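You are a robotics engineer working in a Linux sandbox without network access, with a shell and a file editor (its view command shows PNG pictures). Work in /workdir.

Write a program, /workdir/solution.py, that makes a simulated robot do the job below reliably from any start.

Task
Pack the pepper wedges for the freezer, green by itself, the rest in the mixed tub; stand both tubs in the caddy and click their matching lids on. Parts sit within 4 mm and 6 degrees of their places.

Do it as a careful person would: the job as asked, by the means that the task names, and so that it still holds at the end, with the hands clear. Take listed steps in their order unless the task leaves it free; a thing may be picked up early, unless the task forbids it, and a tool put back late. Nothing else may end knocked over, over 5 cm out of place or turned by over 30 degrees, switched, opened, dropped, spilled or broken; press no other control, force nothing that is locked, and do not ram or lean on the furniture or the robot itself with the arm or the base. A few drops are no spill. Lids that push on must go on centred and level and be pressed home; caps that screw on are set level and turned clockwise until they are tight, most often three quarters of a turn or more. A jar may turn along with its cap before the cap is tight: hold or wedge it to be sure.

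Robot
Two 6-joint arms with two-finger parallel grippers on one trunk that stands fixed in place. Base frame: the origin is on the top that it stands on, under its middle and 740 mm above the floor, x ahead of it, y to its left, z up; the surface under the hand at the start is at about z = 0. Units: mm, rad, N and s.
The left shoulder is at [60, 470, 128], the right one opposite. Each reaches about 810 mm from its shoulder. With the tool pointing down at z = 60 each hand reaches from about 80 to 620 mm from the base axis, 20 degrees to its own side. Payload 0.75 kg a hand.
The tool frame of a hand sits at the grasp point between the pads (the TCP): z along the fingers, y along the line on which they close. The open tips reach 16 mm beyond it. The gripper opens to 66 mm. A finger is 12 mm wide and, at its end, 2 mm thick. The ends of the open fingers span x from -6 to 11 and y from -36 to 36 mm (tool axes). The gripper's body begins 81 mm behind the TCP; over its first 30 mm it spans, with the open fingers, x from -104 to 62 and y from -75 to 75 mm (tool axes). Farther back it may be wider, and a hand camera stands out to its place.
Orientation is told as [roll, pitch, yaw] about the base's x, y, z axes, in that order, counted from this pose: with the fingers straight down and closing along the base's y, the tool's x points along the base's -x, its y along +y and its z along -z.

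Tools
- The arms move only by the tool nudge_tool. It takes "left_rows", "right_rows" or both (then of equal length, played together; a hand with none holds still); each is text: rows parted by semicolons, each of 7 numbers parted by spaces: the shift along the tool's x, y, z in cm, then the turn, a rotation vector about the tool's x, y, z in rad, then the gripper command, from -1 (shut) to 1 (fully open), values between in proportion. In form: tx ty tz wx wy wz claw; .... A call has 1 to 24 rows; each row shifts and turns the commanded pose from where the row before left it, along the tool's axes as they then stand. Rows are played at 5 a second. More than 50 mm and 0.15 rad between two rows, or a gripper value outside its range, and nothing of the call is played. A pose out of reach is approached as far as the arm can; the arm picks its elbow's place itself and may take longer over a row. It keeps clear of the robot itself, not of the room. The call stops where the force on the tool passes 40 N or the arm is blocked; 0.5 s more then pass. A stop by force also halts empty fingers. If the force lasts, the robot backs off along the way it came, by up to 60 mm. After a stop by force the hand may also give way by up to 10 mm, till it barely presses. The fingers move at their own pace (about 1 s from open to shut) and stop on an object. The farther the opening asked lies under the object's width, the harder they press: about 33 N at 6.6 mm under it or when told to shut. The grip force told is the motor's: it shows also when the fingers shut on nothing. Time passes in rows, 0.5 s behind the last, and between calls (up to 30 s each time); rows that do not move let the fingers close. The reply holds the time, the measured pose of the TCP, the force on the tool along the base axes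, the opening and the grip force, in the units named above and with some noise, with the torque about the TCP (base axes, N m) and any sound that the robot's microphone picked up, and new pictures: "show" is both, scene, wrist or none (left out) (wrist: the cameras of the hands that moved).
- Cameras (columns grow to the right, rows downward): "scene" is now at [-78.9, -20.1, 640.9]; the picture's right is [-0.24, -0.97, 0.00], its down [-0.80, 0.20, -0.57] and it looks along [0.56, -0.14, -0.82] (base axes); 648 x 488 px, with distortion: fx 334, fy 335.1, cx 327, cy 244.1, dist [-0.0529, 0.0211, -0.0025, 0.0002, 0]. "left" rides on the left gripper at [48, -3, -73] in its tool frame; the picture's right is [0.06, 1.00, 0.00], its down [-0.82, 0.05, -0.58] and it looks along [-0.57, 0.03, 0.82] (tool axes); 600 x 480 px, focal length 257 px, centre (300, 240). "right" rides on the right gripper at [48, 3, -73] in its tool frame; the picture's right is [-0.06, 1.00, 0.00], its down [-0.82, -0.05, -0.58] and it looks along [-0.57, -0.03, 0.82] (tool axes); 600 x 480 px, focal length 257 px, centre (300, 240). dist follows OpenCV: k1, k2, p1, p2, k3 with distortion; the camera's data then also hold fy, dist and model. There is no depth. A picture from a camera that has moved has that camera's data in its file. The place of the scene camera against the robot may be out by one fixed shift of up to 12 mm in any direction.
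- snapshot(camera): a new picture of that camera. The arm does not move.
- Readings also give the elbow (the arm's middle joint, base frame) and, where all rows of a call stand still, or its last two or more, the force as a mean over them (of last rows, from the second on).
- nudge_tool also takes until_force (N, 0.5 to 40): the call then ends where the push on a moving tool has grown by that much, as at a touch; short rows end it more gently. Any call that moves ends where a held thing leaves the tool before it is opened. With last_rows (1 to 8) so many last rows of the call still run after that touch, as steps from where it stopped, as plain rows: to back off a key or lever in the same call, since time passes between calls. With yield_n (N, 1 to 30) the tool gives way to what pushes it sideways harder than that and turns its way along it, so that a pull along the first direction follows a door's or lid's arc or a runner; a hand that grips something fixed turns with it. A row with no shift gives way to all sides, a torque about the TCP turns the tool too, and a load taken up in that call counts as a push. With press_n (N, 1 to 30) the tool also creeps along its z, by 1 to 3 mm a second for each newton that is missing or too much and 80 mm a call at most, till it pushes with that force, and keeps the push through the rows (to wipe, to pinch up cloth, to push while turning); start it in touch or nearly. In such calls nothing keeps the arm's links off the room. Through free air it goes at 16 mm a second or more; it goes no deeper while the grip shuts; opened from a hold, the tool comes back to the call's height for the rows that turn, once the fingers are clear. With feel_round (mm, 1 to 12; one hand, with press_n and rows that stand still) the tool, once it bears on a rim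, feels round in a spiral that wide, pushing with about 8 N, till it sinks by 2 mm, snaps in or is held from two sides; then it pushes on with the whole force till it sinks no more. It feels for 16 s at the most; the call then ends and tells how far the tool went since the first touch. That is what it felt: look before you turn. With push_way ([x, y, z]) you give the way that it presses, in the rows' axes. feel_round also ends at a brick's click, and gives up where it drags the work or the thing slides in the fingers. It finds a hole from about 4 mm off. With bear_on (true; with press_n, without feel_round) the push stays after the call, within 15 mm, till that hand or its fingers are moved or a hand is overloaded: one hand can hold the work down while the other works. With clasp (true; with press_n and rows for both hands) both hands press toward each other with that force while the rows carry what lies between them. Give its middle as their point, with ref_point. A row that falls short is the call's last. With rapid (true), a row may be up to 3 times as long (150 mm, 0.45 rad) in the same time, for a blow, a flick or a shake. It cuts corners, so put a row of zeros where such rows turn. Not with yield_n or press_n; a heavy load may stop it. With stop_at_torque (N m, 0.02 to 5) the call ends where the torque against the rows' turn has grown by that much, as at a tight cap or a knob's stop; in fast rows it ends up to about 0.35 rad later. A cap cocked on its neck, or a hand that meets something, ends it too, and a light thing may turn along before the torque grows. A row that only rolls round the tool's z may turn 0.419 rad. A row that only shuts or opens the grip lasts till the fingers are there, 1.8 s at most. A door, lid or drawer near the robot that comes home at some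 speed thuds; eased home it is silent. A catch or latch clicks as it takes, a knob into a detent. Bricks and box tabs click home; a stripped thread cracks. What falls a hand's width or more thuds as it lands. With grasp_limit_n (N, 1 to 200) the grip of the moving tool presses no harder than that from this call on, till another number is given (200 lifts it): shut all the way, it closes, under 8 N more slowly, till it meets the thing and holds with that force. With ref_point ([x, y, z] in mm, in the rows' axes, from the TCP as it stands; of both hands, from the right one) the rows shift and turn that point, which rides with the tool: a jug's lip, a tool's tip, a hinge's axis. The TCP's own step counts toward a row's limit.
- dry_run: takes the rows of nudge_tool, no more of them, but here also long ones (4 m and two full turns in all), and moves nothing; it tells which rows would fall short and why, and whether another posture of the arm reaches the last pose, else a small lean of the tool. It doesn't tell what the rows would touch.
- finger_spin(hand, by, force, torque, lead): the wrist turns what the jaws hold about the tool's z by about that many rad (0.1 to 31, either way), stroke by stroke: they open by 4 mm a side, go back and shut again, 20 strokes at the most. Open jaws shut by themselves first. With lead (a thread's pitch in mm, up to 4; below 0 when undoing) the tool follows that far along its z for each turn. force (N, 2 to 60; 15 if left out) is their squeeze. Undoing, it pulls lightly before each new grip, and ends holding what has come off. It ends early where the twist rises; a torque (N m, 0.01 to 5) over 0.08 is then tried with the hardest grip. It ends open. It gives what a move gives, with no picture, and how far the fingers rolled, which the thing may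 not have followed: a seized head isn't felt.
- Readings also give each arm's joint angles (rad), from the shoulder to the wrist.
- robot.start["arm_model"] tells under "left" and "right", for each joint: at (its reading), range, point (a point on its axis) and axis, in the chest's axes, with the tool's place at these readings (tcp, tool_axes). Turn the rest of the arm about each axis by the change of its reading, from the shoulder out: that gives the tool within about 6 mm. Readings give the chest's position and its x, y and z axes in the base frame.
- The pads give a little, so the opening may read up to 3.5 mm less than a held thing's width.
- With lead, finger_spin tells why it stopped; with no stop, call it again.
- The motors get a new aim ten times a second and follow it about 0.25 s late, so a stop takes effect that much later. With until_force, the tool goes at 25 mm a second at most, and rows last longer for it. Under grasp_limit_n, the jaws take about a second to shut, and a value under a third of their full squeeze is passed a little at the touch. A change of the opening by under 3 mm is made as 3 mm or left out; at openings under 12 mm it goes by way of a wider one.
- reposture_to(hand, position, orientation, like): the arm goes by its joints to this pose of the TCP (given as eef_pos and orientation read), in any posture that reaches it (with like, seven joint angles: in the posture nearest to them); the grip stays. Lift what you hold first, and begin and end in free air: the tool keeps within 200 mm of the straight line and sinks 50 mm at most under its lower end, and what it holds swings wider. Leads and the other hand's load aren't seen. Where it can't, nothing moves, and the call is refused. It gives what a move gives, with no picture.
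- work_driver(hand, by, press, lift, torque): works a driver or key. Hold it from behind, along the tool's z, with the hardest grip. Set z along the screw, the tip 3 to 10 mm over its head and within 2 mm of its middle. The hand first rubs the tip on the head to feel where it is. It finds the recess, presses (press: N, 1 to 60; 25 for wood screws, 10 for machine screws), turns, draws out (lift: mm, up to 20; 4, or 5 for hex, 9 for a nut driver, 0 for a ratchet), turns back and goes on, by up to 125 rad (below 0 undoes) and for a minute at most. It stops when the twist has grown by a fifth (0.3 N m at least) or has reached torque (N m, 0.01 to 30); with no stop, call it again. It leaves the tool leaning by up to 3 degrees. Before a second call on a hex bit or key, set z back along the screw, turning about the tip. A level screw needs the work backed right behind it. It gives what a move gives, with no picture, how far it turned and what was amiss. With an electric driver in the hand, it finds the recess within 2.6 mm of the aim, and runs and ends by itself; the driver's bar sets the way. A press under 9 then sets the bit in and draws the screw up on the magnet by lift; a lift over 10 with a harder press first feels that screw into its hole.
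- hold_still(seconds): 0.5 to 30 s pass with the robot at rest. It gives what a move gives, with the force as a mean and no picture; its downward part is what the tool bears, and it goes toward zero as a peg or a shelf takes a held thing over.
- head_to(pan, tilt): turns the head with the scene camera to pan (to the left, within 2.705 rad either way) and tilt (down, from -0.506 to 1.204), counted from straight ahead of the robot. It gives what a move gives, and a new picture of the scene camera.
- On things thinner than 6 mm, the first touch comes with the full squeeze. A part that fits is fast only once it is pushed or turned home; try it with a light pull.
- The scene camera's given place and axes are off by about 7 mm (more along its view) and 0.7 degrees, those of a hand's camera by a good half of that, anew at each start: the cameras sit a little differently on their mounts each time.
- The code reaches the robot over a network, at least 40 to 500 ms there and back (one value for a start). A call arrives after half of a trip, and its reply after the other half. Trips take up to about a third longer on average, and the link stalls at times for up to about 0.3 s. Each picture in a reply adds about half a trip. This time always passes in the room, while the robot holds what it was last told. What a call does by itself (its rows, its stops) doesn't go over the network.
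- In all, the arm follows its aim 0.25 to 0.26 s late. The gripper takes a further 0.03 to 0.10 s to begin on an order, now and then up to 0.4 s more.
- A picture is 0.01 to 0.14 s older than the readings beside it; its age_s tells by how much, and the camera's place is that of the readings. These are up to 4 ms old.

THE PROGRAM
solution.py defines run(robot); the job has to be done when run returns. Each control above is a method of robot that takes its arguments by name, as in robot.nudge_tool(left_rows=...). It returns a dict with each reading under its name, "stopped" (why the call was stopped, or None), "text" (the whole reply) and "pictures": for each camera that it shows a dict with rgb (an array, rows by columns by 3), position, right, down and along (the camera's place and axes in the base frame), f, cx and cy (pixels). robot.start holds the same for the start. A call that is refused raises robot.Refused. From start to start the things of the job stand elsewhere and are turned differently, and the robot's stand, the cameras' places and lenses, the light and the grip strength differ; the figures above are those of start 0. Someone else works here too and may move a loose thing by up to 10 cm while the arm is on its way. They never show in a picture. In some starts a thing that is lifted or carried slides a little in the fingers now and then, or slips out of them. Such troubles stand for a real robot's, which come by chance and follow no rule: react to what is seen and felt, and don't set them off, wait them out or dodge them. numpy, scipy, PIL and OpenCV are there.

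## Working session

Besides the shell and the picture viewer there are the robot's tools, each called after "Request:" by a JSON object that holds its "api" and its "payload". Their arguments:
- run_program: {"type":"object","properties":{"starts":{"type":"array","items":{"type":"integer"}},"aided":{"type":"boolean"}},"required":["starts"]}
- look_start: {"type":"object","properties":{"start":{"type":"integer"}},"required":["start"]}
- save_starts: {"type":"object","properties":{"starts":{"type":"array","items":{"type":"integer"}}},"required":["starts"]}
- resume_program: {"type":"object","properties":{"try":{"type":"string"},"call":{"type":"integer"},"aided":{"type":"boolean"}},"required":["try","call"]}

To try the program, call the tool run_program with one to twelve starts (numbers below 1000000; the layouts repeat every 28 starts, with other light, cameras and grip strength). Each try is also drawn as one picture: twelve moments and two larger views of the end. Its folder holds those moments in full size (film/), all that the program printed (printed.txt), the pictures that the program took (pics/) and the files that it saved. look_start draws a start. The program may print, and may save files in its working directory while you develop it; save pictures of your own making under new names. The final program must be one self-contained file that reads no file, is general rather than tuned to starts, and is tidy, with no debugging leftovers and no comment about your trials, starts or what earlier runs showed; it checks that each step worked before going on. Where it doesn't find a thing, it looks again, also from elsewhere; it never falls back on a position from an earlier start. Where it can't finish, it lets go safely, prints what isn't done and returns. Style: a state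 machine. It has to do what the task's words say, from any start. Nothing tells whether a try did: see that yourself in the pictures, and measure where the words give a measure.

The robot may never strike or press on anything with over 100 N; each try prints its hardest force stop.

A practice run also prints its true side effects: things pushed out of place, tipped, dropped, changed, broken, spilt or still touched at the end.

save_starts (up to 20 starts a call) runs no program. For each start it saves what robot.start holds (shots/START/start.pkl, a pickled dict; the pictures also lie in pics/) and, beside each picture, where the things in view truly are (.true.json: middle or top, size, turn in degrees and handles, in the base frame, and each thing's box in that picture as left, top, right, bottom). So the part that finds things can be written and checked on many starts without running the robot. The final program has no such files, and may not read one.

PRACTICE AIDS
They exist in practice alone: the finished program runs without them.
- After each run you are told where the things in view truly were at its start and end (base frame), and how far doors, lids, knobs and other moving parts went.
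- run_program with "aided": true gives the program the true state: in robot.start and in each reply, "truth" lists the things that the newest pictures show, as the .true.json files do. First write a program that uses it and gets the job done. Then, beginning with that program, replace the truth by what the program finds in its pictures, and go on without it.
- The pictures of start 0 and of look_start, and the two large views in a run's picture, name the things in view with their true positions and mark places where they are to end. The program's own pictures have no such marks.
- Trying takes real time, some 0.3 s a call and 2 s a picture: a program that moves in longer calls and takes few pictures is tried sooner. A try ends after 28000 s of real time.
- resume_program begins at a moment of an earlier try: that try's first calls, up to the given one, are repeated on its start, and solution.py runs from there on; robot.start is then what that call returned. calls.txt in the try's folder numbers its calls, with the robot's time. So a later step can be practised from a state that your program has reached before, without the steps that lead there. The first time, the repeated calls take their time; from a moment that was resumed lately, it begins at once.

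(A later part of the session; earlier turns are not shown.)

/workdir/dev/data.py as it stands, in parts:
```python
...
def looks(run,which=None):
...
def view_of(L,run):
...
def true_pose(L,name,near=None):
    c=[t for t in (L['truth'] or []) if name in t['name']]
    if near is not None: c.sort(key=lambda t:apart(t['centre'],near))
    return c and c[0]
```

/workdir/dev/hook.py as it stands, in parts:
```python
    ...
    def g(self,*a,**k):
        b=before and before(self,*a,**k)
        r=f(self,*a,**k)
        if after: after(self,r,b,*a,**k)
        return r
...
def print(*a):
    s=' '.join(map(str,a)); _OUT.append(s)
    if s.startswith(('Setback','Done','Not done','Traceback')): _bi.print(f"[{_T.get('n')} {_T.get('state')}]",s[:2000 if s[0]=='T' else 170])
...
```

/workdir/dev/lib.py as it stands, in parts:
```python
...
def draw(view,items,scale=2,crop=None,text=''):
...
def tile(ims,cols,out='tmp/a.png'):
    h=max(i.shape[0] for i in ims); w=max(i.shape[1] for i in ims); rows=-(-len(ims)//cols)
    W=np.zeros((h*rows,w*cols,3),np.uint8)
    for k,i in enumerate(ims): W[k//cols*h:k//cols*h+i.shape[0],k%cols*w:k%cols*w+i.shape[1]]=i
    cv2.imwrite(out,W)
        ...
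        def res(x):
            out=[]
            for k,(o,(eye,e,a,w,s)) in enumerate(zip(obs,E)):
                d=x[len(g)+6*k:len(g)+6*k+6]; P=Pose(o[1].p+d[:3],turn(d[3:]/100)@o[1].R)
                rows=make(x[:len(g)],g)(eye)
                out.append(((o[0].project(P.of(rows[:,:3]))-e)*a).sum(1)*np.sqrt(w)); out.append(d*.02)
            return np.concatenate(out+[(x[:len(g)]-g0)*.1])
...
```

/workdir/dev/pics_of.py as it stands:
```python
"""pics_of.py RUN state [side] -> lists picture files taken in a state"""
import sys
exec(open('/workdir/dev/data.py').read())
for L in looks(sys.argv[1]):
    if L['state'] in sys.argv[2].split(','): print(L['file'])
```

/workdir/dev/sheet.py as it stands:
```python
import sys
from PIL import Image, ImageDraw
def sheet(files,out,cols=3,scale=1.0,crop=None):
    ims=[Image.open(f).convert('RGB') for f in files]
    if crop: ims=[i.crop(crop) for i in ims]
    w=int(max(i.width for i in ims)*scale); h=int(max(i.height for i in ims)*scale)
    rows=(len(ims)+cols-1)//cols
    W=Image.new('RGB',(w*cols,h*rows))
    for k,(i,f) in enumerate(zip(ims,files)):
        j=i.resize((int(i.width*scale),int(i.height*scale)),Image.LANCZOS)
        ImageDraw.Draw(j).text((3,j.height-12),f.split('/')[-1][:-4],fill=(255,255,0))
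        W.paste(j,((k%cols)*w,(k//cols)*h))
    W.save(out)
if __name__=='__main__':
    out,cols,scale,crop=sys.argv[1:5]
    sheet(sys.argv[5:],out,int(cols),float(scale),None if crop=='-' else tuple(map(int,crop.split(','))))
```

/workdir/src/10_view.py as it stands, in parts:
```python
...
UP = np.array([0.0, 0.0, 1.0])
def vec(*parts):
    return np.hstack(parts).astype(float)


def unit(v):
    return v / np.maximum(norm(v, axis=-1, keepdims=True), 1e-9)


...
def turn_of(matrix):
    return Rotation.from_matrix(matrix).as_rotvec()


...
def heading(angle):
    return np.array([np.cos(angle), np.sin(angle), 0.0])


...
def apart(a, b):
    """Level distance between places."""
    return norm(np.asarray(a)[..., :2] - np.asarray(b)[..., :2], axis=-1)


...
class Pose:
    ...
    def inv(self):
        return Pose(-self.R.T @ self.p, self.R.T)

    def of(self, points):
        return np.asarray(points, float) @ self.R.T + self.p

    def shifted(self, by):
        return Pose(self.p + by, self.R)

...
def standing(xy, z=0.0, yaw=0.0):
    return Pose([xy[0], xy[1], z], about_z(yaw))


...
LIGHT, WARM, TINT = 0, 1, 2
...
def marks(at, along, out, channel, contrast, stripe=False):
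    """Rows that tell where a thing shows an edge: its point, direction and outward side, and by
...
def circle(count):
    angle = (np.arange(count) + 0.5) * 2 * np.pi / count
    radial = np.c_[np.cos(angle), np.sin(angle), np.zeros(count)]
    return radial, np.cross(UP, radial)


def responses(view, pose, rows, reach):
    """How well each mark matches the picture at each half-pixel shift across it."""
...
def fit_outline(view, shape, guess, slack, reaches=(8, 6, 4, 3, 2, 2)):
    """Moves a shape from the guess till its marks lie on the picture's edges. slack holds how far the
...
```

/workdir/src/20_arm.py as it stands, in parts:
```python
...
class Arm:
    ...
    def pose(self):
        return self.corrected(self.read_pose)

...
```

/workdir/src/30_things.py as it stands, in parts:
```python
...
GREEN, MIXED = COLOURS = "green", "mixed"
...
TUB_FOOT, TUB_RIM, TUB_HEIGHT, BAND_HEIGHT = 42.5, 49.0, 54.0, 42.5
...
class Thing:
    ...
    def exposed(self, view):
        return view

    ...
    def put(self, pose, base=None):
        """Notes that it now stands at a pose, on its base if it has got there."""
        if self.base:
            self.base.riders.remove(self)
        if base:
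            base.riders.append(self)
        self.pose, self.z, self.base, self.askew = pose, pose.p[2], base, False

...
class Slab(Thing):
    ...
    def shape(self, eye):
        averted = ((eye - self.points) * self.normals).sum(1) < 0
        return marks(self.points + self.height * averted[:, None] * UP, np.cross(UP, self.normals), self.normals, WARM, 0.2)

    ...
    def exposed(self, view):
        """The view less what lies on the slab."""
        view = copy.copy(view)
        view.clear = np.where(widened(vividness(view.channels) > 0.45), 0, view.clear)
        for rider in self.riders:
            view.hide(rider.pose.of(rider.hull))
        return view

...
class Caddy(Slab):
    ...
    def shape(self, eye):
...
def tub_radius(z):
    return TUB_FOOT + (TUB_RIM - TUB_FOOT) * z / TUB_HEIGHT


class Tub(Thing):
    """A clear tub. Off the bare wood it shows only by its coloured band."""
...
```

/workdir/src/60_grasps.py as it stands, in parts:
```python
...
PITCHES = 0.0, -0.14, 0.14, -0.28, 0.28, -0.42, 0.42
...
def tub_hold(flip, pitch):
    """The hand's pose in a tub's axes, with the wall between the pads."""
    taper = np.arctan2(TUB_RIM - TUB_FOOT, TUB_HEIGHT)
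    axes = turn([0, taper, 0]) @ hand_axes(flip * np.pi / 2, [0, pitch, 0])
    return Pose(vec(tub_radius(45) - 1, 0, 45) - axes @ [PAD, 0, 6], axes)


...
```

```bash
cd /workdir && awk '/sight_tub/{p=1} p' runs/016_start0/trace.txt | cut -c1-170 | head -90
```

```text
[213] t=376 sight_tub right 
     214 to [ 222.1 -117.3  102.6] 2 miss [ 0.1  0.7 -1. ] 0.3 lean 0 tw -1.1 F [-4.1, -11.1, -1.2]
     sight green tub True [ 222.2 -117.7    2.7] [ 0.2 -4.7] merit 0.57 
[215] t=380 pick_lid right 
     216 to [ 435.2 -403.6   95. ] 2 miss [-4.4  1.4 -1.1] 0.6 lean 0 tw 0.3 F [-13.6, -1.4, -3.0]
     level tilt [-2.5  0.3  0. ] rise 3.7 trust 3 merit 0.91
     sight green tub's lid True [ 436.1 -402.2   -1.4] [-0.9 -2.2] merit 0.91 
     218 to [ 424.1 -402.9   72.7] 2 miss [ 2.   1.1 -0.1] 0.5 lean 16 tw -0.1 F [13.5, 2.2, -1.1]
     level tilt [-2.5 -0.6  0. ] rise 3.9 trust 6 merit 0.83
     sight green tub's lid True [ 437.2 -403.5   -0.9] [ 0.2 -3.5] merit 0.83 
     220 to [ 440.2 -403.4   73.1] 3 miss [-0.5 -1.4 -0.4] 0.4 lean 0 tw -0.1 F [1.8, 0.9, 5.7]
     level tilt [-2.4 -0.4  0. ] rise 3.1 trust 4 merit 0.89
     sight green tub's lid True [ 437.2 -401.3    0.1] [ 0.2 -1.3] merit 0.89 
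     222 to [ 425.2 -402.    74.2] 3 miss [-0.7 -0.9 -1.8] 0.2 lean 16 tw -0.1 F [1.7, 0.3, 6.6]
     level tilt [-2.4 -0.9  0. ] rise 3.6 trust 6 merit 0.87
     sight green tub's lid True [ 437.4 -403.2   -0.5] [ 0.4 -3.2] merit 0.87 
     224 to [ 431.5 -403.6   52.5] 1 miss [ 0.3 -1.9 -1.1] 0.3 lean 16 tw -0.1 F [-1.1, 0.4, 5.2]
     225 to [ 436.5 -403.3   35.2] 1 miss [ 0.1  0.5 -1.7] 0.3 lean 16 tw -0.1 F [-1.4, 0.5, 5.6]
     226 to [ 437.6 -403.2   31.4] 1 miss [-0.5  0.4 -1. ] 0.2 lean 16 tw -0.1 F [-11.8, -0.8, 5.6]
     grip (0, 200) 11.8
     228 to [ 438.  -403.8   60.2] 1 miss [-0.8  0.  -1.6] 0.4 lean 16 tw -0.1 F [0.4, -1.2, -9.8]
[228] t=401 put_down right 
     229 to [ 440.6 -400.6   65.7] 2 miss [0.7 0.4 0.7] 0.2 lean 16 tw -0.2 F [2.4, -0.3, -9.7]
     load shift [ 2.1 -1.   1. ] [-0.5  0.  -0. ]
     231 to [ 438.4 -400.    33.7] 2 miss [-1.9  0.7 -0.2] 0.2 lean 16 tw -0.2 F [1.8, 0.9, 5.8]
     press (3, 1.4) None moved [ 0.8  0.2 -3.1] F [-0.9, 1.9, 8.0]
     grip (20.0,) 19.7
     234 to [ 424.7 -400.3   73.4] 1 miss [-1.  -1.2 -1. ] 0.5 lean 16 tw -0.2 F [2.4, 0.3, -8.6]
[234] t=409 survey right 
     235 to [ 280. -490.  260.] 2 miss [-2.9 -1.5 -0.2] 0.5 lean 0 tw 0.1 F [1.9, 0.0, -8.1]
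     wedges [] leaflets [array([479.1, -99.9]), array([487. , 527.5])]
[236] t=413 sight_tub right 
     237 to [ 225.4 -117.9  102.7] 2 miss [-0.8 -0.2 -1. ] 0.4 lean 0 tw -1.1 F [-5.0, -11.9, -2.0]
     sight green tub True [ 222.1 -117.6    2.7] [ 0.1 -4.6] merit 0.59 
[238] t=417 pick_lid right 
     239 to [ 434.9 -402.    95. ] 2 miss [-1.5 -0.3  1.6] 0.1 lean 0 tw 0.3 F [-13.2, -1.4, -0.9]
     level tilt [-2.4 -0.3  0. ] rise 3.4 trust 3 merit 0.91
     sight green tub's lid True [ 438.1 -400.4   -0.2] [ 1.1 -1.4] merit 0.91 
     241 to [ 426.1 -401.    73.9] 2 miss [-0.4  1.  -0.7] 0.3 lean 16 tw -0.2 F [12.7, 2.6, -2.4]
     level tilt [-2.3 -1.   0. ] rise 3.9 trust 6 merit 0.84
     sight green tub's lid True [ 437.6 -401.5   -0.6] [ 0.6 -2.5] merit 0.84 
     243 to [ 440.6 -401.5   73.4] 3 miss [ 1.8 -0.3 -0.6] 0.3 lean 0 tw -0.2 F [0.5, 0.8, 5.5]
     level tilt [-2.2 -0.7  0. ] rise 3.1 trust 4 merit 0.89
     sight green tub's lid True [ 437.9 -400.2    0.2] [ 0.9 -1.2] merit 0.89 
     245 to [ 440.9 -400.2   52.2] 1 miss [-2.1  0.9 -3.2] 0.2 lean 0 tw -0.2 F [2.2, -0.3, 6.2]
     246 to [ 440.9 -400.2   34.2] 1 miss [-1.1 -0.8 -2.6] 0.2 lean 0 tw -0.2 F [1.3, 0.9, 6.9]
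     grip (0, 200) 12.0
     248 to [ 439.1 -401.2   60.5] 1 miss [-1.3  0.  -0.3] 0.3 lean 1 tw -0.2 F [0.6, 0.1, -8.9]
[248] t=433 press_lid right 
     249 to [ 224.6 -118.1  101.7] 3 miss [ 1.8 -2.7 -1.2] 0.6 lean 0 tw -1.1 F [1.2, 1.2, 5.6]
     load shift [-0.4 -1.5  0.3] [-0.3 -0.4  0. ]
     251 to [ 223.9 -117.2   94.6] 1 miss [ 1.2 -0.7 -1.6] 0.2 lean 1 tw -1.1 F [-7.0, -10.1, -0.5]
     252 to [ 223.9 -117.2   89.6] 1 miss [-0.3 -0.5 -1.8] 0.3 lean 1 tw -1.1 F [1.5, 0.5, 5.5]
     253 to [ 223.9 -117.2   82.6] 1 miss [ 0.5 -0.3 -2.8] 0.2 lean 1 tw -1.1 F [-2.1, -1.7, 3.9]
     press (5, 1) None moved [ 0.2  1.  -0.4] F [0.0, 1.1, 12.6]
     press (15, 2) None moved [ 0.9  1.1 -0.3] F [1.2, 3.6, 18.5]
   ! 256 nudge_tool None snap
     press (28, 2) None moved [ 1.2  2.6 -1.2] F [0.6, 2.9, 31.1]
     press (1, 1) None moved [-2.2 -4.6  0.4] F [-4.6, -8.7, 3.7]
     grip (19.8,) 19.7
     259 to [ 225.2 -117.3  117.1] 1 miss [ 1.2 -0.2 -8.1] 1.3 lean 1 tw -1.1 F [-0.1, 0.6, -9.5]
[259] t=453 check_lid right 
     260 to [ 224.6 -118.1  136.7] 1 miss [ 2.3 -1.1  2.3] 0.3 lean 0 tw -1.1 F [1.0, -0.6, -8.2]
[261] t=454 survey right 
     262 to [ 280. -490.  260.] 2 miss [-1.2  3.5  0.1] 0.5 lean 0 tw 0.1 F [-7.5, 1.8, -8.4]
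     wedges [] leaflets [array([ 479.3, -100. ]), array([486.9, 479.7])]
[263] t=459 sight_tub right 
     264 to [ 110.  -117.9  104. ] 2 miss [-1.1 -2.4  1.1] 0.5 lean 16 tw -1.3 F [-2.5, -11.3, -0.2]
     sight mixed tub True [ 107.2 -117.8    4.7] [ 0.2 -3.8] merit 0.80 
[265] t=463 pick_lid right 
     267 to [ 231.  -461.4   95. ] 4 miss [-0.1  3.6 -4. ] 0.4 lean 0 tw -0.0 F [-10.4, 1.5, -2.9]
     level tilt [-2.9 -0.6  0. ] rise 3.6 trust 2 merit 0.87
     sight mixed tub's lid True [ 234.4 -457.1   -1.5] [-0.6  0.9] merit 0.87 
     269 to [ 250.3 -465.2   71. ] 2 miss [-0.9  0.2  0.8] 0.4 lean 16 tw -0.4 F [-10.7, 2.6, -2.3]
     level tilt [-2.6  0.1  0. ] rise 2.1 trust 1 merit 0.83
     sight mixed tub's lid True [ 236.1 -456.5    0.1] [1.1 1.5] merit 0.83 
     271 to [ 246.2 -462.4   51.4] 1 miss [-1.7  1.6  0.1] 0.4 lean 16 tw -0.4 F [0.7, -0.8, 7.0]
     272 to [ 241.9 -459.9   34.1] 1 miss [-0.4  1.9  0. ] 0.4 lean 16 tw -0.4 F [0.7, -0.5, 6.1]
     273 to [ 241.  -459.4   30.3] 1 miss [-1.2  0.2 -1.4] 0.3 lean 16 tw -0.4 F [1.3, -0.1, 7.7]
     grip (0, 200) 12.0
     275 to [ 239.4 -459.2   58.7] 1 miss [ 0.5 -0.1 -0.2] 0.3 lean 16 tw -0.4 F [3.3, 0.5, -9.5]
[275] t=481 press_lid right 
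     276 to [ 108.9 -120.3  105.1] 3 miss [ 2.4 -2.3 -2.1] 0.5 lean 16 tw -1.3 F [1.6, 1.3, 6.2]
     load shift [ 0.  -1.2 -0.2] [-1.3 -0.7  0. ]
     278 to [ 111.7 -117.9   99.4] 1 miss [ 0.3 -0.7 -1.7] 0.4 lean 17 tw -1.3 F [0.0, 0.1, 4.6]
     279 to [ 111.7 -117.9   95.4] 1 miss [-1.4 -2.4 -2.8] 0.2 lean 17 tw -1.3 F [0.4, 2.0, 5.6]
     280 to [ 111.7 -117.9   90.4] 1 miss [-0.3 -1.7 -3.4] 0.5 lean 17 tw -1.3 F [-4.0, -10.4, 0.4]
     281 to [ 111.7 -117.9   90.4] 1 miss [-0.2 -1.2 -1. ] 0.2 lean 17 tw -1.3 F [0.6, 0.0, -8.1]
     282 to [ 111.7 -117.9   90.4] 1 miss [0.2 0.3 1.1] 0.2 lean 17 tw -1.3 F [-2.4, -4.1, -6.3]
     283 to [ 111.7 -117.9   83.4] 1 miss [-0.7  1.4  0.8] 0.5 lean 17 tw -1.3 F [0.9, 0.9, 3.2]
```

```bash
cd /workdir && for s in 0 13 17 20; do python3 dev/pics_of.py runs/016_start$s press_lid | head -3; done > tmp/l.txt; python3 dev/sheet.py tmp/a.png 4 0.7 - $(cat tmp/l.txt); grep -h -A14 "press_lid" runs/016_start{13,17,20}/trace.txt | grep -v "level\|check_lid" | cut -c1-130
```

```text
[351] t=674 press_lid right 
     352 to [268.9 -89.8 102.3] 3 miss [ 0.1 -3.5 -5.3] 1.0 lean 1 tw -1.3 F [-0.1, -1.2, 4.0]
     load shift [-0.1  0.5 -0.2] [-0.3 -0.   0. ]
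     354 to [273.8 -91.7  93.3] 1 miss [-0.6 -1.7 -1.8] 0.6 lean 0 tw -1.3 F [3.3, 6.7, 2.8]
     355 to [273.8 -91.7  88.3] 1 miss [-1.1 -1.7 -4.4] 0.3 lean 0 tw -1.3 F [0.0, 0.9, 3.8]
     356 to [273.8 -91.7  88.3] 1 miss [-1.3 -2.  -4. ] 0.4 lean 0 tw -1.3 F [-4.4, -5.4, -3.3]
     357 to [273.8 -91.7  88.3] 1 miss [-0.4  0.4  0.8] 0.3 lean 0 tw -1.3 F [-2.2, -2.8, -6.6]
     358 to [273.8 -91.7  81.3] 1 miss [ 0.4 -0.4 -0.9] 0.3 lean 0 tw -1.3 F [0.4, 2.6, 4.6]
     press (5, 1) None moved [ 0.1  0.6 -2.6] F [-0.9, -0.5, 9.0]
   ! 360 nudge_tool None snap
     press (15, 2) None moved [ 0.5  0.7 -1.1] F [-1.4, 2.2, 19.2]
     press (1, 1) None moved [-1.4 -2.2  0.2] F [-5.6, -9.3, 1.8]
     grip (19.9,) 19.7
     363 to [273.2 -93.3 117.1] 1 miss [-0.3 -0.9 -7.4] 1.2 lean 1 tw -1.3 F [-0.6, 0.8, -7.0]
--
[379] t=724 press_lid right 
     380 to [ 381.8 -121.4  103.7] 3 miss [ 0.  -0.2 -1.5] 0.6 lean 0 tw -1.1 F [1.8, 1.6, 4.7]
     load shift [0.8 0.4 0.2] [-0.6  1.   0. ]
     382 to [ 382.  -120.5   96.5] 1 miss [-0.5  0.  -0.6] 0.4 lean 1 tw -1.1 F [6.8, 9.1, -1.6]
     383 to [ 382.  -120.5   92.5] 1 miss [-0.4 -0.2 -1.1] 0.2 lean 1 tw -1.1 F [10.3, 12.0, 1.5]
     384 to [ 382.  -120.5   87.5] 1 miss [-0.   0.2 -2.4] 0.3 lean 1 tw -1.1 F [1.4, 2.4, 5.4]
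     385 to [ 382.  -120.5   80.5] 1 miss [-0.  -0.3 -2. ] 0.2 lean 1 tw -1.1 F [2.3, 1.4, 4.1]
     press (5, 1) None moved [ 0.2  0.  -1.1] F [-3.0, -2.6, 6.5]
   ! 387 nudge_tool None snap
     press (15, 2) None moved [ 0.9  1.4 -1.2] F [5.4, 4.3, 18.5]
     press (1, 1) None moved [-1.5 -1.6  0.3] F [-6.2, -7.9, 0.1]
     grip (19.9,) 20.0
     390 to [ 380.3 -120.9  116.6] 1 miss [ 0.2 -1.1 -9.2] 1.5 lean 2 tw -1.1 F [0.2, -0.3, -6.3]
     391 to [ 381.8 -121.4  138.7] 1 miss [ 0.2 -0.9  5.7] 0.3 lean 0 tw -1.1 F [-1.8, -0.8, -6.6]
--
[311] t=521 press_lid right 
     313 to [381.5 -97.3 106.2] 4 miss [ 1.3 -1.3 -3.3] 0.5 lean 1 tw 0.7 F [-11.3, -14.1, -3.8]
     load shift [-0.2  0.4 -6.8] [-0.  -0.1 -0. ]
     315 to [376.1 -96.2  99.4] 1 miss [ 0.6 -0.9 -3.9] 0.6 lean 0 tw 0.7 F [13.8, 14.8, 0.2]
     316 to [376.1 -96.2  97.4] 1 miss [-0.7  0.1 -1.1] 0.3 lean 0 tw 0.7 F [8.0, 8.7, -2.3]
     317 to [376.1 -96.2  90.4] 1 miss [-1.1  0.3  0.7] 0.5 lean 0 tw 0.7 F [6.1, 7.8, 3.8]
     press (5, 1) None moved [ 1.3  1.3 -4.1] F [7.5, 9.1, 14.4]
     press (15, 2) None moved [1.  1.  0.1] F [3.6, 5.4, 18.9]
   ! 320 nudge_tool None snap
     press (28, 2) None moved [ 1.7  2.9 -1.5] F [4.1, 5.3, 33.8]
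     press (1, 1) None moved [-2.2 -2.   0.5] F [-7.1, -9.3, 4.4]
     grip (19.9,) 19.8
     323 to [376.4 -93.9 121. ] 1 miss [ -1.6  -1.6 -11.2] 1.6 lean 1 tw 0.7 F [0.3, -0.2, -7.4]
     324 to [381.5 -97.3 141.2] 1 miss [ 0.8 -0.7  0.9] 0.4 lean 1 tw 0.7 F [-0.4, -0.4, -7.7]
--
[340] t=575 press_lid right 
     341 to [ 376.  -208.9  103.2] 3 miss [-0.7 -3.  -2.2] 0.5 lean 0 tw 0.9 F [0.7, 0.1, 4.3]
     load shift [-0.   0.4  0.8] [-1.1  0.9 -0. ]
     343 to [ 380.9 -210.7   96.8] 1 miss [-0.2 -0.5 -0.1] 0.2 lean 1 tw 0.9 F [-10.0, -7.1, -1.2]
     344 to [ 380.9 -210.7   92.8] 1 miss [-0.9 -0.7 -1.5] 0.4 lean 1 tw 0.9 F [0.7, 2.0, 5.9]
     345 to [ 380.9 -210.7   87.8] 1 miss [-0.6 -0.7 -1.9] 0.3 lean 1 tw 0.9 F [1.5, 0.9, 5.2]
     346 to [ 380.9 -210.7   87.8] 1 miss [-0.3 -0.2 -0.8] 0.2 lean 1 tw 0.9 F [1.8, 1.1, -3.6]
     347 to [ 380.9 -210.7   80.8] 1 miss [-0.6  0.4 -1.4] 0.4 lean 1 tw 0.9 F [-0.4, -0.3, 5.8]
     press (5, 1) None moved [ 0.6  0.5 -0.5] F [1.2, 1.4, 11.4]
     press (15, 2) None moved [ 1.1  1.1 -0.7] F [1.2, 0.5, 19.7]
   ! 350 nudge_tool None snap
     press (28, 2) None moved [ 1.6  2.  -1.1] F [1.9, 0.9, 33.6]
     press (1, 1) None moved [-3.3 -1.9  1.1] F [-7.3, -5.3, 2.6]
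     grip (19.9,) 20.0
     353 to [ 381.  -209.4  117.8] 1 miss [-0.4 -2.  -9.4] 1.6 lean 1 tw 0.9 F [0.6, 0.9, -8.2]
--
[275] t=479 press_lid right 
     277 to [ 116.4 -111.2  103.8] 5 miss [ 0.7 -1.7 -1.1] 0.4 lean 15 tw -1.5 F [0.8, 3.1, 6.0]
     load shift [ 0.1  0.1 -6.5] [-0.4 -0.8 -0. ]
     279 to [ 120.3 -112.9   98.7] 1 miss [ 0.7 -1.1 -1.8] 0.4 lean 17 tw -1.5 F [0.7, 3.2, 5.5]
     280 to [ 120.3 -112.9   96.7] 1 miss [-0.3 -0.1 -0.2] 0.2 lean 17 tw -1.5 F [-1.4, -4.5, 2.1]
     281 to [ 120.3 -112.9   89.7] 1 miss [-1.  -0.8 -1.2] 0.4 lean 17 tw -1.5 F [1.4, 2.4, 5.0]
     press (5, 1) None moved [ 0.5  1.2 -2.1] F [0.2, -0.4, 9.9]
   ! 283 nudge_tool None snap
     press (15, 2) None moved [ 0.3  0.6 -1.2] F [2.3, 0.2, 20.0]
     press (1, 1) None moved [-0.8 -1.9  0.3] F [-2.6, -6.9, 1.2]
     grip (19.9,) 19.7
     286 to [ 130.7 -116.8  123.7] 1 miss [ 0.5 -1.3 -5.5] 1.4 lean 17 tw -1.4 F [-1.3, 0.0, -8.9]
     287 to [ 116.4 -111.2  138.8] 1 miss [ 0.3 -0.7  1.4] 0.4 lean 15 tw -1.5 F [0.4, 0.5, -8.2]
[288] t=504 survey right 
--
[301] t=524 press_lid right 
     302 to [ 223.2 -133.7  102.6] 3 miss [ 2.3 -2.2 -2.3] 0.6 lean 0 tw -1.3 F [1.0, 1.5, 6.8]
     load shift [ -0.4  -1.3 -13.8] [1.1 1.9 0. ]
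     304 to [ 227.  -135.4  102. ] 1 miss [ 1.  -0.9 -2.3] 0.6 lean 2 tw -1.3 F [-5.0, -13.0, -3.3]
     305 to [ 227.  -135.4  102. ] 1 miss [-0.1  0.4  0.1] 0.2 lean 2 tw -1.3 F [3.0, 5.7, -3.4]
     306 to [ 227.  -135.4   95. ] 1 miss [-0.4 -0.3 -2.3] 0.4 lean 2 tw -1.3 F [0.5, 1.9, 5.4]
     press (5, 1) None moved [ 0.3  0.3 -1.1] F [-0.4, 1.1, 11.2]
     press (15, 2) None moved [ 1.1  1.1 -0.6] F [0.6, 3.7, 19.2]
   ! 309 nudge_tool None snap
     press (28, 2) None moved [ 1.4  0.9 -4.7] F [1.7, -0.6, 34.4]
     press (1, 1) None moved [-2.  -3.5  0.3] F [-3.6, -7.5, 4.2]
     grip (19.9,) 19.7
     312 to [ 225.9 -136.   124.2] 1 miss [-0.3  0.1 -5.8] 1.1 lean 2 tw -1.3 F [-0.5, -1.3, -8.4]
     313 to [ 223.2 -133.7  137.6] 1 miss [ 0.3 -0.4  0.6] 0.1 lean 0 tw -1.3 F [1.0, -0.3, -9.0]
```

View /workdir/tmp/a.png

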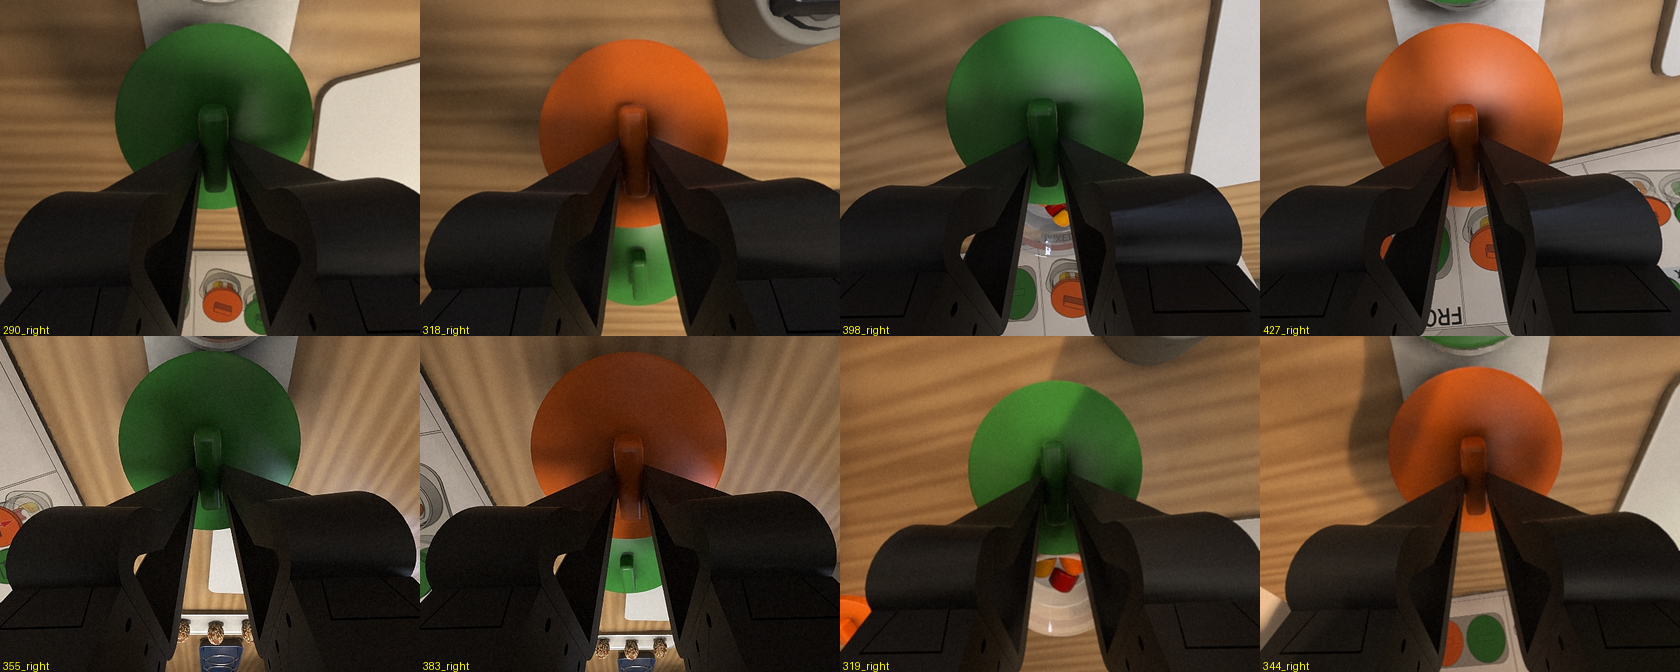

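```bash
cd /workdir && cat > dev/t_held2.py <<'E'
exec(open('/workdir/dev/data.py').read())
def shape_edges(tint,lo=39,hi=46,rim=True,dr=0):
    def f(eye):
        radial,tangent=circle(72); rise=radial*(TUB_RIM-TUB_FOOT)/TUB_HEIGHT+UP
        facing=(unit(eye-radial*48-42*UP)*unit(np.cross(tangent,rise))).sum(1)
        rows=[marks(radial*(tub_radius(z)+dr)+z*UP,tangent,s*rise,TINT,-0.08*tint)[np.abs(facing)>0.1] for z,s in((lo,-1),(hi,1))]
        if rim: rows.append(marks(radial*TUB_RIM+TUB_HEIGHT*UP,tangent,radial,WARM,0.06)[facing<-0.1])
        return np.vstack(rows)
    return f
D=[]
for run in sys.argv[1:]:
    for L in looks(run):
        if L['state'] in('set_tub','put_down') and L['now']['right_gripper_width']<6:
            v=view_of(L,run)
            tubs=[x for x in L['truth'] if 'pepper tub' in x['name'] and x['centre'][2]>40]
            if not tubs: continue
            rel=v.tool.inv().of(vec(tubs[0]['centre']))
            holds=[tub_hold(f,p).inv() for f in(-1,1) for p in PITCHES]
            h=min(holds,key=lambda h:norm(h.of([0,0,27])-rel)+100*norm((v.tool*h).R[:,2]-UP))
            w=copy.copy(v); w.camera=v.tool.inv()*v.camera
            D.append((L,v,w,h,tubs[0],rel))
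def test(name,mk,slack,ims=None):
    out=[]
    for L,v,w,h,t,rel in D:
        sh=mk(-1 if 'green' in t['name'] else 1)
        f=max((fit_outline(w,sh,h.shifted(s*UP),slack,(14,10,8,6,4,3,2,2)) for s in(0,8)),key=lambda f:f.merit)
        d=f.pose.of([0,0,4])-h.of([0,0,4]); e=v.tool.of(f.pose.of([0,0,27]))-t['centre']
        c=true_pose(L,'caddy'); ce=np.full(3,np.nan)
        if c and L['state']=='set_tub':
            C=Caddy(); g=standing(c['centre'],0,np.radians(c['yaw'])); ce=fit_outline(v,C.shape,g,[6,6,2,.012,.012,.04],(14,10,8,6,4,3,2,2)).pose.p-g.p
        out.append(vec(d,np.degrees(turn_of(f.pose.R@h.R.T)),f.shown,f.matched,e-ce,t['tilt'],np.degrees((v.tool*f.pose).lean)))
        if ims is not None: ims.append(draw(w,[(f.pose,sh)],1.4,(0,0,600,300),L['file'][5:])); print(L['file'][5:],out[-1])
    o=np.array(out); print(name,'mean',np.nanmean(o,0),'\n   sd',np.nanstd(o,0))
S=[4,1.5,6,.03,.1,.01]
test('old',lambda t:Tub(GREEN if t<0 else MIXED).shape,S)
test('edges',lambda t:shape_edges(t,rim=False),S)
for lo,hi in((38.5,45.5),(39.5,46.5),(39.5,45.5),(38.5,46.5)): test(str((lo,hi)),lambda t:shape_edges(t,lo,hi),S)
ims=[];test('edges+rim',lambda t:shape_edges(t),S,ims)
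tile(ims[::max(1,len(ims)//8)][:8],2)
E
python3 dev/t_held2.py runs/016_*
```

```text
old mean [ 0.39 -0.03 -0.82 -0.54  1.47  0.    0.53  0.44 -1.33  1.5  -2.34  2.    2.49] 
   sd [1.45 0.89 3.33 1.01 1.91 0.01 0.05 0.12 2.65 1.65 4.71 1.37 1.74]
edges mean [-0.27 -0.2  -2.58 -0.05  0.42  0.    0.55  0.58 -1.11  1.22 -0.73  2.    1.48] 
   sd [1.32 0.82 2.25 0.49 1.64 0.   0.05 0.14 2.23 1.55 1.34 1.37 1.29]
(38.5, 45.5) mean [-0.26 -0.27 -2.63 -0.18  0.42  0.    0.5   0.57 -1.07  1.13 -0.2   2.    1.46] 
   sd [1.48 0.98 2.76 0.64 1.81 0.   0.06 0.15 2.22 1.41 1.55 1.37 1.43]
(39.5, 46.5) mean [-0.73 -0.41 -2.75  0.04 -0.15 -0.    0.5   0.5  -0.85  1.21 -0.41  2.    1.35] 
   sd [1.19 1.31 2.55 0.8  1.34 0.   0.07 0.11 2.11 1.36 1.17 1.37 0.93]
(39.5, 45.5) mean [-0.77 -0.44 -2.27  0.04 -0.38 -0.    0.5   0.43 -0.96  1.34 -1.17  2.    1.7 ] 
   sd [1.52 0.74 2.64 0.6  1.96 0.   0.07 0.1  2.59 1.83 2.36 1.37 1.26]
(38.5, 46.5) mean [-0.31  0.19 -1.91 -0.46  0.38  0.    0.49  0.59 -1.2   1.59 -1.    2.    1.59] 
   sd [1.36 0.79 2.28 0.49 1.56 0.   0.06 0.14 2.37 1.6  1.4  1.37 1.21]
016_start0/pics/218_right.png [-1.12 -0.92 -2.48  0.18  1.33  0.    0.5   0.57 -0.41 -0.43 -0.18  1.    1.88]
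016_start0/pics/242_right.png [ 1.   -1.23 -4.76  0.43  2.26  0.    0.48  0.63  0.27  4.36  0.3   1.    2.25]
016_start13/pics/231_right.png [ 0.47 -0.99  0.68  0.14  0.76  0.    0.57  0.66  0.18 -0.97 -1.47  2.    1.88]
016_start13/pics/256_right.png [ 0.18  1.24 -2.52 -0.64  1.37 -0.    0.53  0.58 -1.47 -0.22  1.23  2.    2.14]
016_start13/pics/260_right.png [-0.14  0.78 -2.15 -0.51  1.02 -0.    0.53  0.55   nan   nan   nan  0.    0.76]
016_start13/pics/281_right.png [ 0.18  1.4   0.74 -0.8   0.49 -0.    0.56  0.66 -1.87  0.27  1.12  2.    1.45]
016_start13/pics/284_right.png [-0.08  0.81  1.28 -0.48  0.31 -0.    0.56  0.59   nan   nan   nan  1.    0.17]
016_start13/pics/303_right.png [ 0.87  1.53  0.32 -0.67  0.46 -0.    0.57  0.67 -1.17  0.79  1.57  2.    1.47]
016_start13/pics/307_right.png [ 0.37  1.75 -0.27 -0.92 -0.23  0.    0.56  0.62   nan   nan   nan  2.    2.49]
016_start13/pics/326_right.png [-2.27  1.44 -3.73 -1.04 -1.63  0.    0.54  0.56  2.48 -0.92  1.46  1.    1.32]
016_start13/pics/330_right.png [-2.08  0.74 -2.71 -0.55 -1.2   0.    0.53  0.52   nan   nan   nan  0.    0.98]
016_start13/pics/350_right.png [-0.41  1.29 -0.68 -0.74  0.64 -0.    0.55  0.6  -0.65  1.09 -0.27  2.    1.28]
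016_start13/pics/355_right.png [-0.61  0.82 -0.23 -0.51  0.47 -0.    0.55  0.58   nan   nan   nan  1.    1.23]
016_start13/pics/375_right.png [-0.08  1.22 -0.44 -0.66  0.68 -0.    0.56  0.61 -1.57  0.74  0.54  2.    1.41]
016_start17/pics/191_right.png [ 0.37  1.57 -1.08 -0.63  0.07  0.    0.56  0.72  1.53 -0.03 -0.08  1.    0.71]
016_start17/pics/216_right.png [-1.08 -1.1  -6.3   0.41  0.2   0.    0.54  0.5  -3.8   1.67 -0.26  2.    0.55]
016_start17/pics/219_right.png [-1.1  -1.29 -6.29  0.82  0.18  0.    0.54  0.61   nan   nan   nan  4.    0.17]
016_start17/pics/240_right.png [-1.55 -1.42 -5.63  0.69  0.    0.    0.54  0.57 -4.31  1.59  1.25  2.    0.75]
016_start17/pics/243_right.png [-1.91 -1.28 -5.37  0.99 -0.63 -0.    0.55  0.62   nan   nan   nan  4.    0.98]
016_start17/pics/262_right.png [-1.63 -2.   -4.29  1.16 -0.93 -0.    0.55  0.66 -4.29  1.8   0.99  2.    1.23]
016_start17/pics/265_right.png [-1.47 -1.21 -3.48  0.74 -0.71 -0.    0.54  0.52   nan   nan   nan  4.    0.32]
016_start17/pics/284_right.png [ 1.91 -1.63 -0.15  0.9   3.32  0.    0.56  0.54 -3.63  2.27 -0.49  5.    3.66]
016_start17/pics/288_right.png [-3.91 -1.06  1.31  0.48 -3.66 -0.01  0.56  0.54   nan   nan   nan  2.    0.51]
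016_start17/pics/307_right.png [-2.17 -1.67 -5.92  1.06 -1.3  -0.    0.54  0.56 -3.99  2.24  0.58  2.    1.3 ]
016_start17/pics/311_right.png [-2.07 -1.36 -5.61  0.97 -1.08 -0.    0.53  0.53   nan   nan   nan  3.    0.47]
016_start17/pics/330_right.png [-1.65 -1.26 -5.99  0.5  -1.38 -0.    0.52  0.56 -4.49  2.09  0.21  2.    1.18]
016_start2/pics/309_right.png [-1.2  -1.46 -4.44  0.5  -1.43 -0.    0.46  0.74  2.73  2.75 -0.72  2.    1.8 ]
016_start2/pics/316_right.png [ 0.78 -0.74 -3.84 -0.08  1.49  0.    0.45  0.64   nan   nan   nan  5.    3.81]
016_start2/pics/334_right.png [-0.62 -1.27 -3.07  0.35 -1.02 -0.    0.47  0.73  2.48  2.21 -1.78  1.    0.97]
016_start2/pics/341_right.png [ 1.85 -0.48 -2.39 -0.28  2.53  0.    0.46  0.63   nan   nan   nan  6.    4.08]
016_start2/pics/359_right.png [-0.24 -0.8  -1.73 -0.3  -0.86 -0.    0.49  0.7   2.38  2.96 -1.29  1.    0.51]
016_start20/pics/246_right.png [-0.81 -0.95 -4.31 -0.03  0.   -0.    0.52  0.6   0.17  2.29  1.12  1.    0.6 ]
016_start20/pics/248_right.png [-0.5  -0.92 -4.26 -0.09  0.52  0.    0.52  0.65  1.19  1.95 -0.44  0.    0.7 ]
016_start20/pics/271_right.png [-0.16 -1.73 -5.73  0.57  0.49  0.    0.52  0.55 -0.01 -0.65  1.41  1.    0.89]
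016_start20/pics/274_right.png [-0.39 -1.4  -5.13  0.65  0.22  0.    0.53  0.57   nan   nan   nan  3.    0.31]
016_start20/pics/293_right.png [ 0.27 -1.76 -5.08  0.57  0.85  0.    0.52  0.61  0.11 -0.25  0.88  1.    1.33]
016_start4/pics/235_right.png [-1.25  0.92 -1.04 -0.27  0.15 -0.    0.43  0.61 -1.42 -0.52 -0.24  2.    0.84]
016_start4/pics/238_right.png [-0.79  1.36 -1.06 -0.61  1.01 -0.    0.44  0.6    nan   nan   nan  0.    0.45]
016_start4/pics/258_right.png [-0.92 -0.67 -4.05  0.39 -0.95 -0.    0.4   0.43 -1.97  1.6  -1.58  1.    0.24]
016_start4/pics/262_right.png [-1.3  -1.35 -4.78  0.91 -1.64 -0.    0.4   0.59   nan   nan   nan  3.    1.19]
016_start4/pics/265_right.png [-1.08 -0.6  -3.99  0.01 -1.52 -0.    0.39  0.47   nan   nan   nan  3.    0.46]
016_start4/pics/284_right.png [ 0.15 -0.78 -6.14 -0.56  0.39  0.    0.36  0.47 -1.5   0.57 -1.55  0.    0.31]
016_start4/pics/288_right.png [ 3.36  0.    2.46 -0.34  4.83  0.01  0.45  0.2    nan   nan   nan  3.    4.99]
016_start4/pics/291_right.png [ 0.63 -0.68  3.78 -1.19  1.26  0.    0.45  0.18   nan   nan   nan  3.    2.27]
016_start4/pics/294_right.png [ 3.22 -0.31  2.64 -0.3   5.09  0.01  0.47  0.23   nan   nan   nan  3.    5.36]
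016_start4/pics/313_right.png [ 0.67 -0.87 -5.06  0.09  1.09  0.    0.38  0.49 -1.78  0.85 -1.02  0.    1.29]
016_start4/pics/317_right.png [ 0.24 -1.07 -5.44  0.39  0.5   0.    0.38  0.47   nan   nan   nan  3.    0.81]
016_start4/pics/336_right.png [ 2.28 -1.18 -4.27 -1.11  3.94  0.01  0.39  0.22 -1.83 -0.25 -3.74  1.    4.32]
016_start4/pics/339_right.png [ 0.56 -0.13  3.61  0.31 -0.31 -0.    0.43  0.17   nan   nan   nan  3.    0.25]
edges+rim mean [-0.31 -0.42 -2.63  0.02  0.36  0.    0.5   0.55 -0.95  1.07 -0.09  2.    1.43] 
   sd [1.38 1.11 2.8  0.64 1.63 0.   0.06 0.13 2.15 1.33 1.23 1.37 1.26]
```

```bash
cd /workdir && cat > dev/t_held3.py <<'E'
exec(open('/workdir/dev/data.py').read())
rng=np.random.default_rng(0)
def share(v,c,pose):
    rows=c.shape(pose.inv().of(v.camera.p)); rows=rows[rows[:,9]==WARM]
    px,a,sh,m,s=responses(v,pose,rows,1.5)
    return (m.max(1)[s]>0.5).sum()/max(s.sum(),10),s.sum()
good=[];bad=[]
for run in sys.argv[1:]:
    for L in looks(run):
        if L['state']=='set_tub' and L['now']['right_gripper_width']<6:
            v=view_of(L,run); t=true_pose(L,'caddy')
            c=Caddy(); c.pose=standing(t['centre'],0,np.radians(t['yaw']))
            for x in L['truth']:
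                if 'pepper tub' in x['name'] and x['centre'][2]<35 and apart(x['centre'],c.pose.p)<70:
                    T=Tub(GREEN); T.put(standing(x['centre'],4),c)
            w=c.exposed(v); S=[8,8,2,.012,.012,.05]; R=(14,10,8,6,4,3,2,2)
            f0=fit_outline(w,c.shape,c.pose,S,R); res=[]
            for k in range(6):
                f=fit_outline(w,c.shape,standing(f0.pose.p+rng.normal(0,3.5,3),0,c.pose.yaw+rng.normal(0,.025)),S,R)
                res.append((apart(f.pose.p,f0.pose.p),share(w,c,f.pose)[0],f.merit))
            b=[]
            for k in range(12):
                f=fit_outline(w,c.shape,standing(f0.pose.p+rng.uniform(20,100)*heading(rng.uniform(0,7)),0,c.pose.yaw+rng.normal(0,.1)),S,R)
                if apart(f.pose.p,f0.pose.p)>5: b.append((share(w,c,f.pose)[0],f.merit))
            r=np.array(res); print(L['file'][5:],share(w,c,f0.pose)[1],'good: off',r[:,0].max().round(1),'share',r[:,1].min().round(2),r[:,1].max().round(2),'merit',r[:,2].min().round(2),'| bad share',np.sort(np.array(b)[:,0])[-3:],'merit',np.array(b)[:,1].max().round(2))
E
python3 dev/t_held3.py runs/016_*
```

```text
016_start0/pics/218_right.png 39 good: off 0.0 share 0.97 0.97 merit 0.32 | bad share [0.51 0.57 0.68] merit 0.15
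016_start0/pics/242_right.png 33 good: off 0.1 share 1.0 1.0 merit 0.32 | bad share [0.11 0.2  0.25] merit 0.06
016_start13/pics/231_right.png 53 good: off 0.0 share 0.96 0.96 merit 0.44 | bad share [0.28 0.67 0.81] merit 0.19
016_start13/pics/256_right.png 21 good: off 0.0 share 1.0 1.0 merit 0.26 | bad share [0.2  0.25 0.8 ] merit 0.1
016_start13/pics/281_right.png 22 good: off 4.8 share 0.75 1.0 merit 0.21 | bad share [0.36 0.4  0.9 ] merit 0.08
016_start13/pics/303_right.png 21 good: off 12.0 share 0.0 1.0 merit 0.04 | bad share [0.05 0.1  0.59] merit 0.12
016_start13/pics/326_right.png 28 good: off 5.3 share 0.9 0.96 merit 0.19 | bad share [0.1  0.13 0.71] merit 0.09
016_start13/pics/350_right.png 20 good: off 0.7 share 1.0 1.0 merit 0.28 | bad share [0.03 0.03 0.07] merit 0.06
016_start13/pics/375_right.png 21 good: off 12.6 share 0.0 1.0 merit 0.07 | bad share [0.05 0.06 0.19] merit 0.06
016_start17/pics/191_right.png 31 good: off 0.2 share 0.97 0.97 merit 0.3 | bad share [0.17 0.26 0.27] merit 0.05
016_start17/pics/216_right.png 43 good: off 0.0 share 0.93 0.93 merit 0.32 | bad share [0.13 0.13 0.8 ] merit 0.08
016_start17/pics/240_right.png 42 good: off 8.4 share 0.48 0.9 merit 0.17 | bad share [0.22 0.36 0.36] merit 0.09
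016_start17/pics/262_right.png 43 good: off 0.1 share 0.93 0.93 merit 0.3 | bad share [0.32 0.4  0.46] merit 0.11
016_start17/pics/284_right.png 42 good: off 0.0 share 0.95 0.95 merit 0.26 | bad share [0.36 0.56 0.79] merit 0.12
016_start17/pics/307_right.png 41 good: off 0.1 share 0.98 0.98 merit 0.28 | bad share [0.1  0.2  0.29] merit 0.08
016_start17/pics/330_right.png 41 good: off 0.1 share 0.95 0.98 merit 0.31 | bad share [0.1  0.2  0.62] merit 0.1
016_start2/pics/309_right.png 18 good: off 0.0 share 0.83 0.83 merit 0.38 | bad share [0.03 0.04 0.7 ] merit 0.12
016_start2/pics/334_right.png 19 good: off 0.8 share 0.61 0.84 merit 0.31 | bad share [0.02 0.07 0.48] merit 0.06
016_start2/pics/359_right.png 21 good: off 7.6 share 0.11 0.86 merit 0.08 | bad share [0.03 0.03 0.64] merit 0.12
016_start20/pics/246_right.png 50 good: off 0.0 share 0.96 0.96 merit 0.43 | bad share [0.11 0.3  0.71] merit 0.14
016_start20/pics/248_right.png 54 good: off 0.3 share 0.98 1.0 merit 0.42 | bad share [0.21 0.27 0.67] merit 0.18
016_start20/pics/271_right.png 37 good: off 0.0 share 1.0 1.0 merit 0.27 | bad share [0.26 0.29 0.68] merit 0.13
016_start20/pics/293_right.png 37 good: off 4.4 share 0.33 1.0 merit 0.06 | bad share [0.2  0.2  0.25] merit 0.06
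016_start4/pics/235_right.png 31 good: off 0.1 share 0.9 0.9 merit 0.26 | bad share [0.26 0.71 0.74] merit 0.15
016_start4/pics/258_right.png 16 good: off 7.0 share 0.07 1.0 merit 0.08 | bad share [0.05 0.32 0.61] merit 0.08
016_start4/pics/284_right.png 15 good: off 5.9 share 0.94 1.0 merit 0.17 | bad share [0.   0.   0.32] merit 0.07
016_start4/pics/313_right.png 16 good: off 1.2 share 0.94 1.0 merit 0.24 | bad share [0.   0.03 0.04] merit 0.06
016_start4/pics/336_right.png 16 good: off 6.5 share 0.88 1.0 merit 0.17 | bad share [0.11 0.19 0.45] merit 0.09
```

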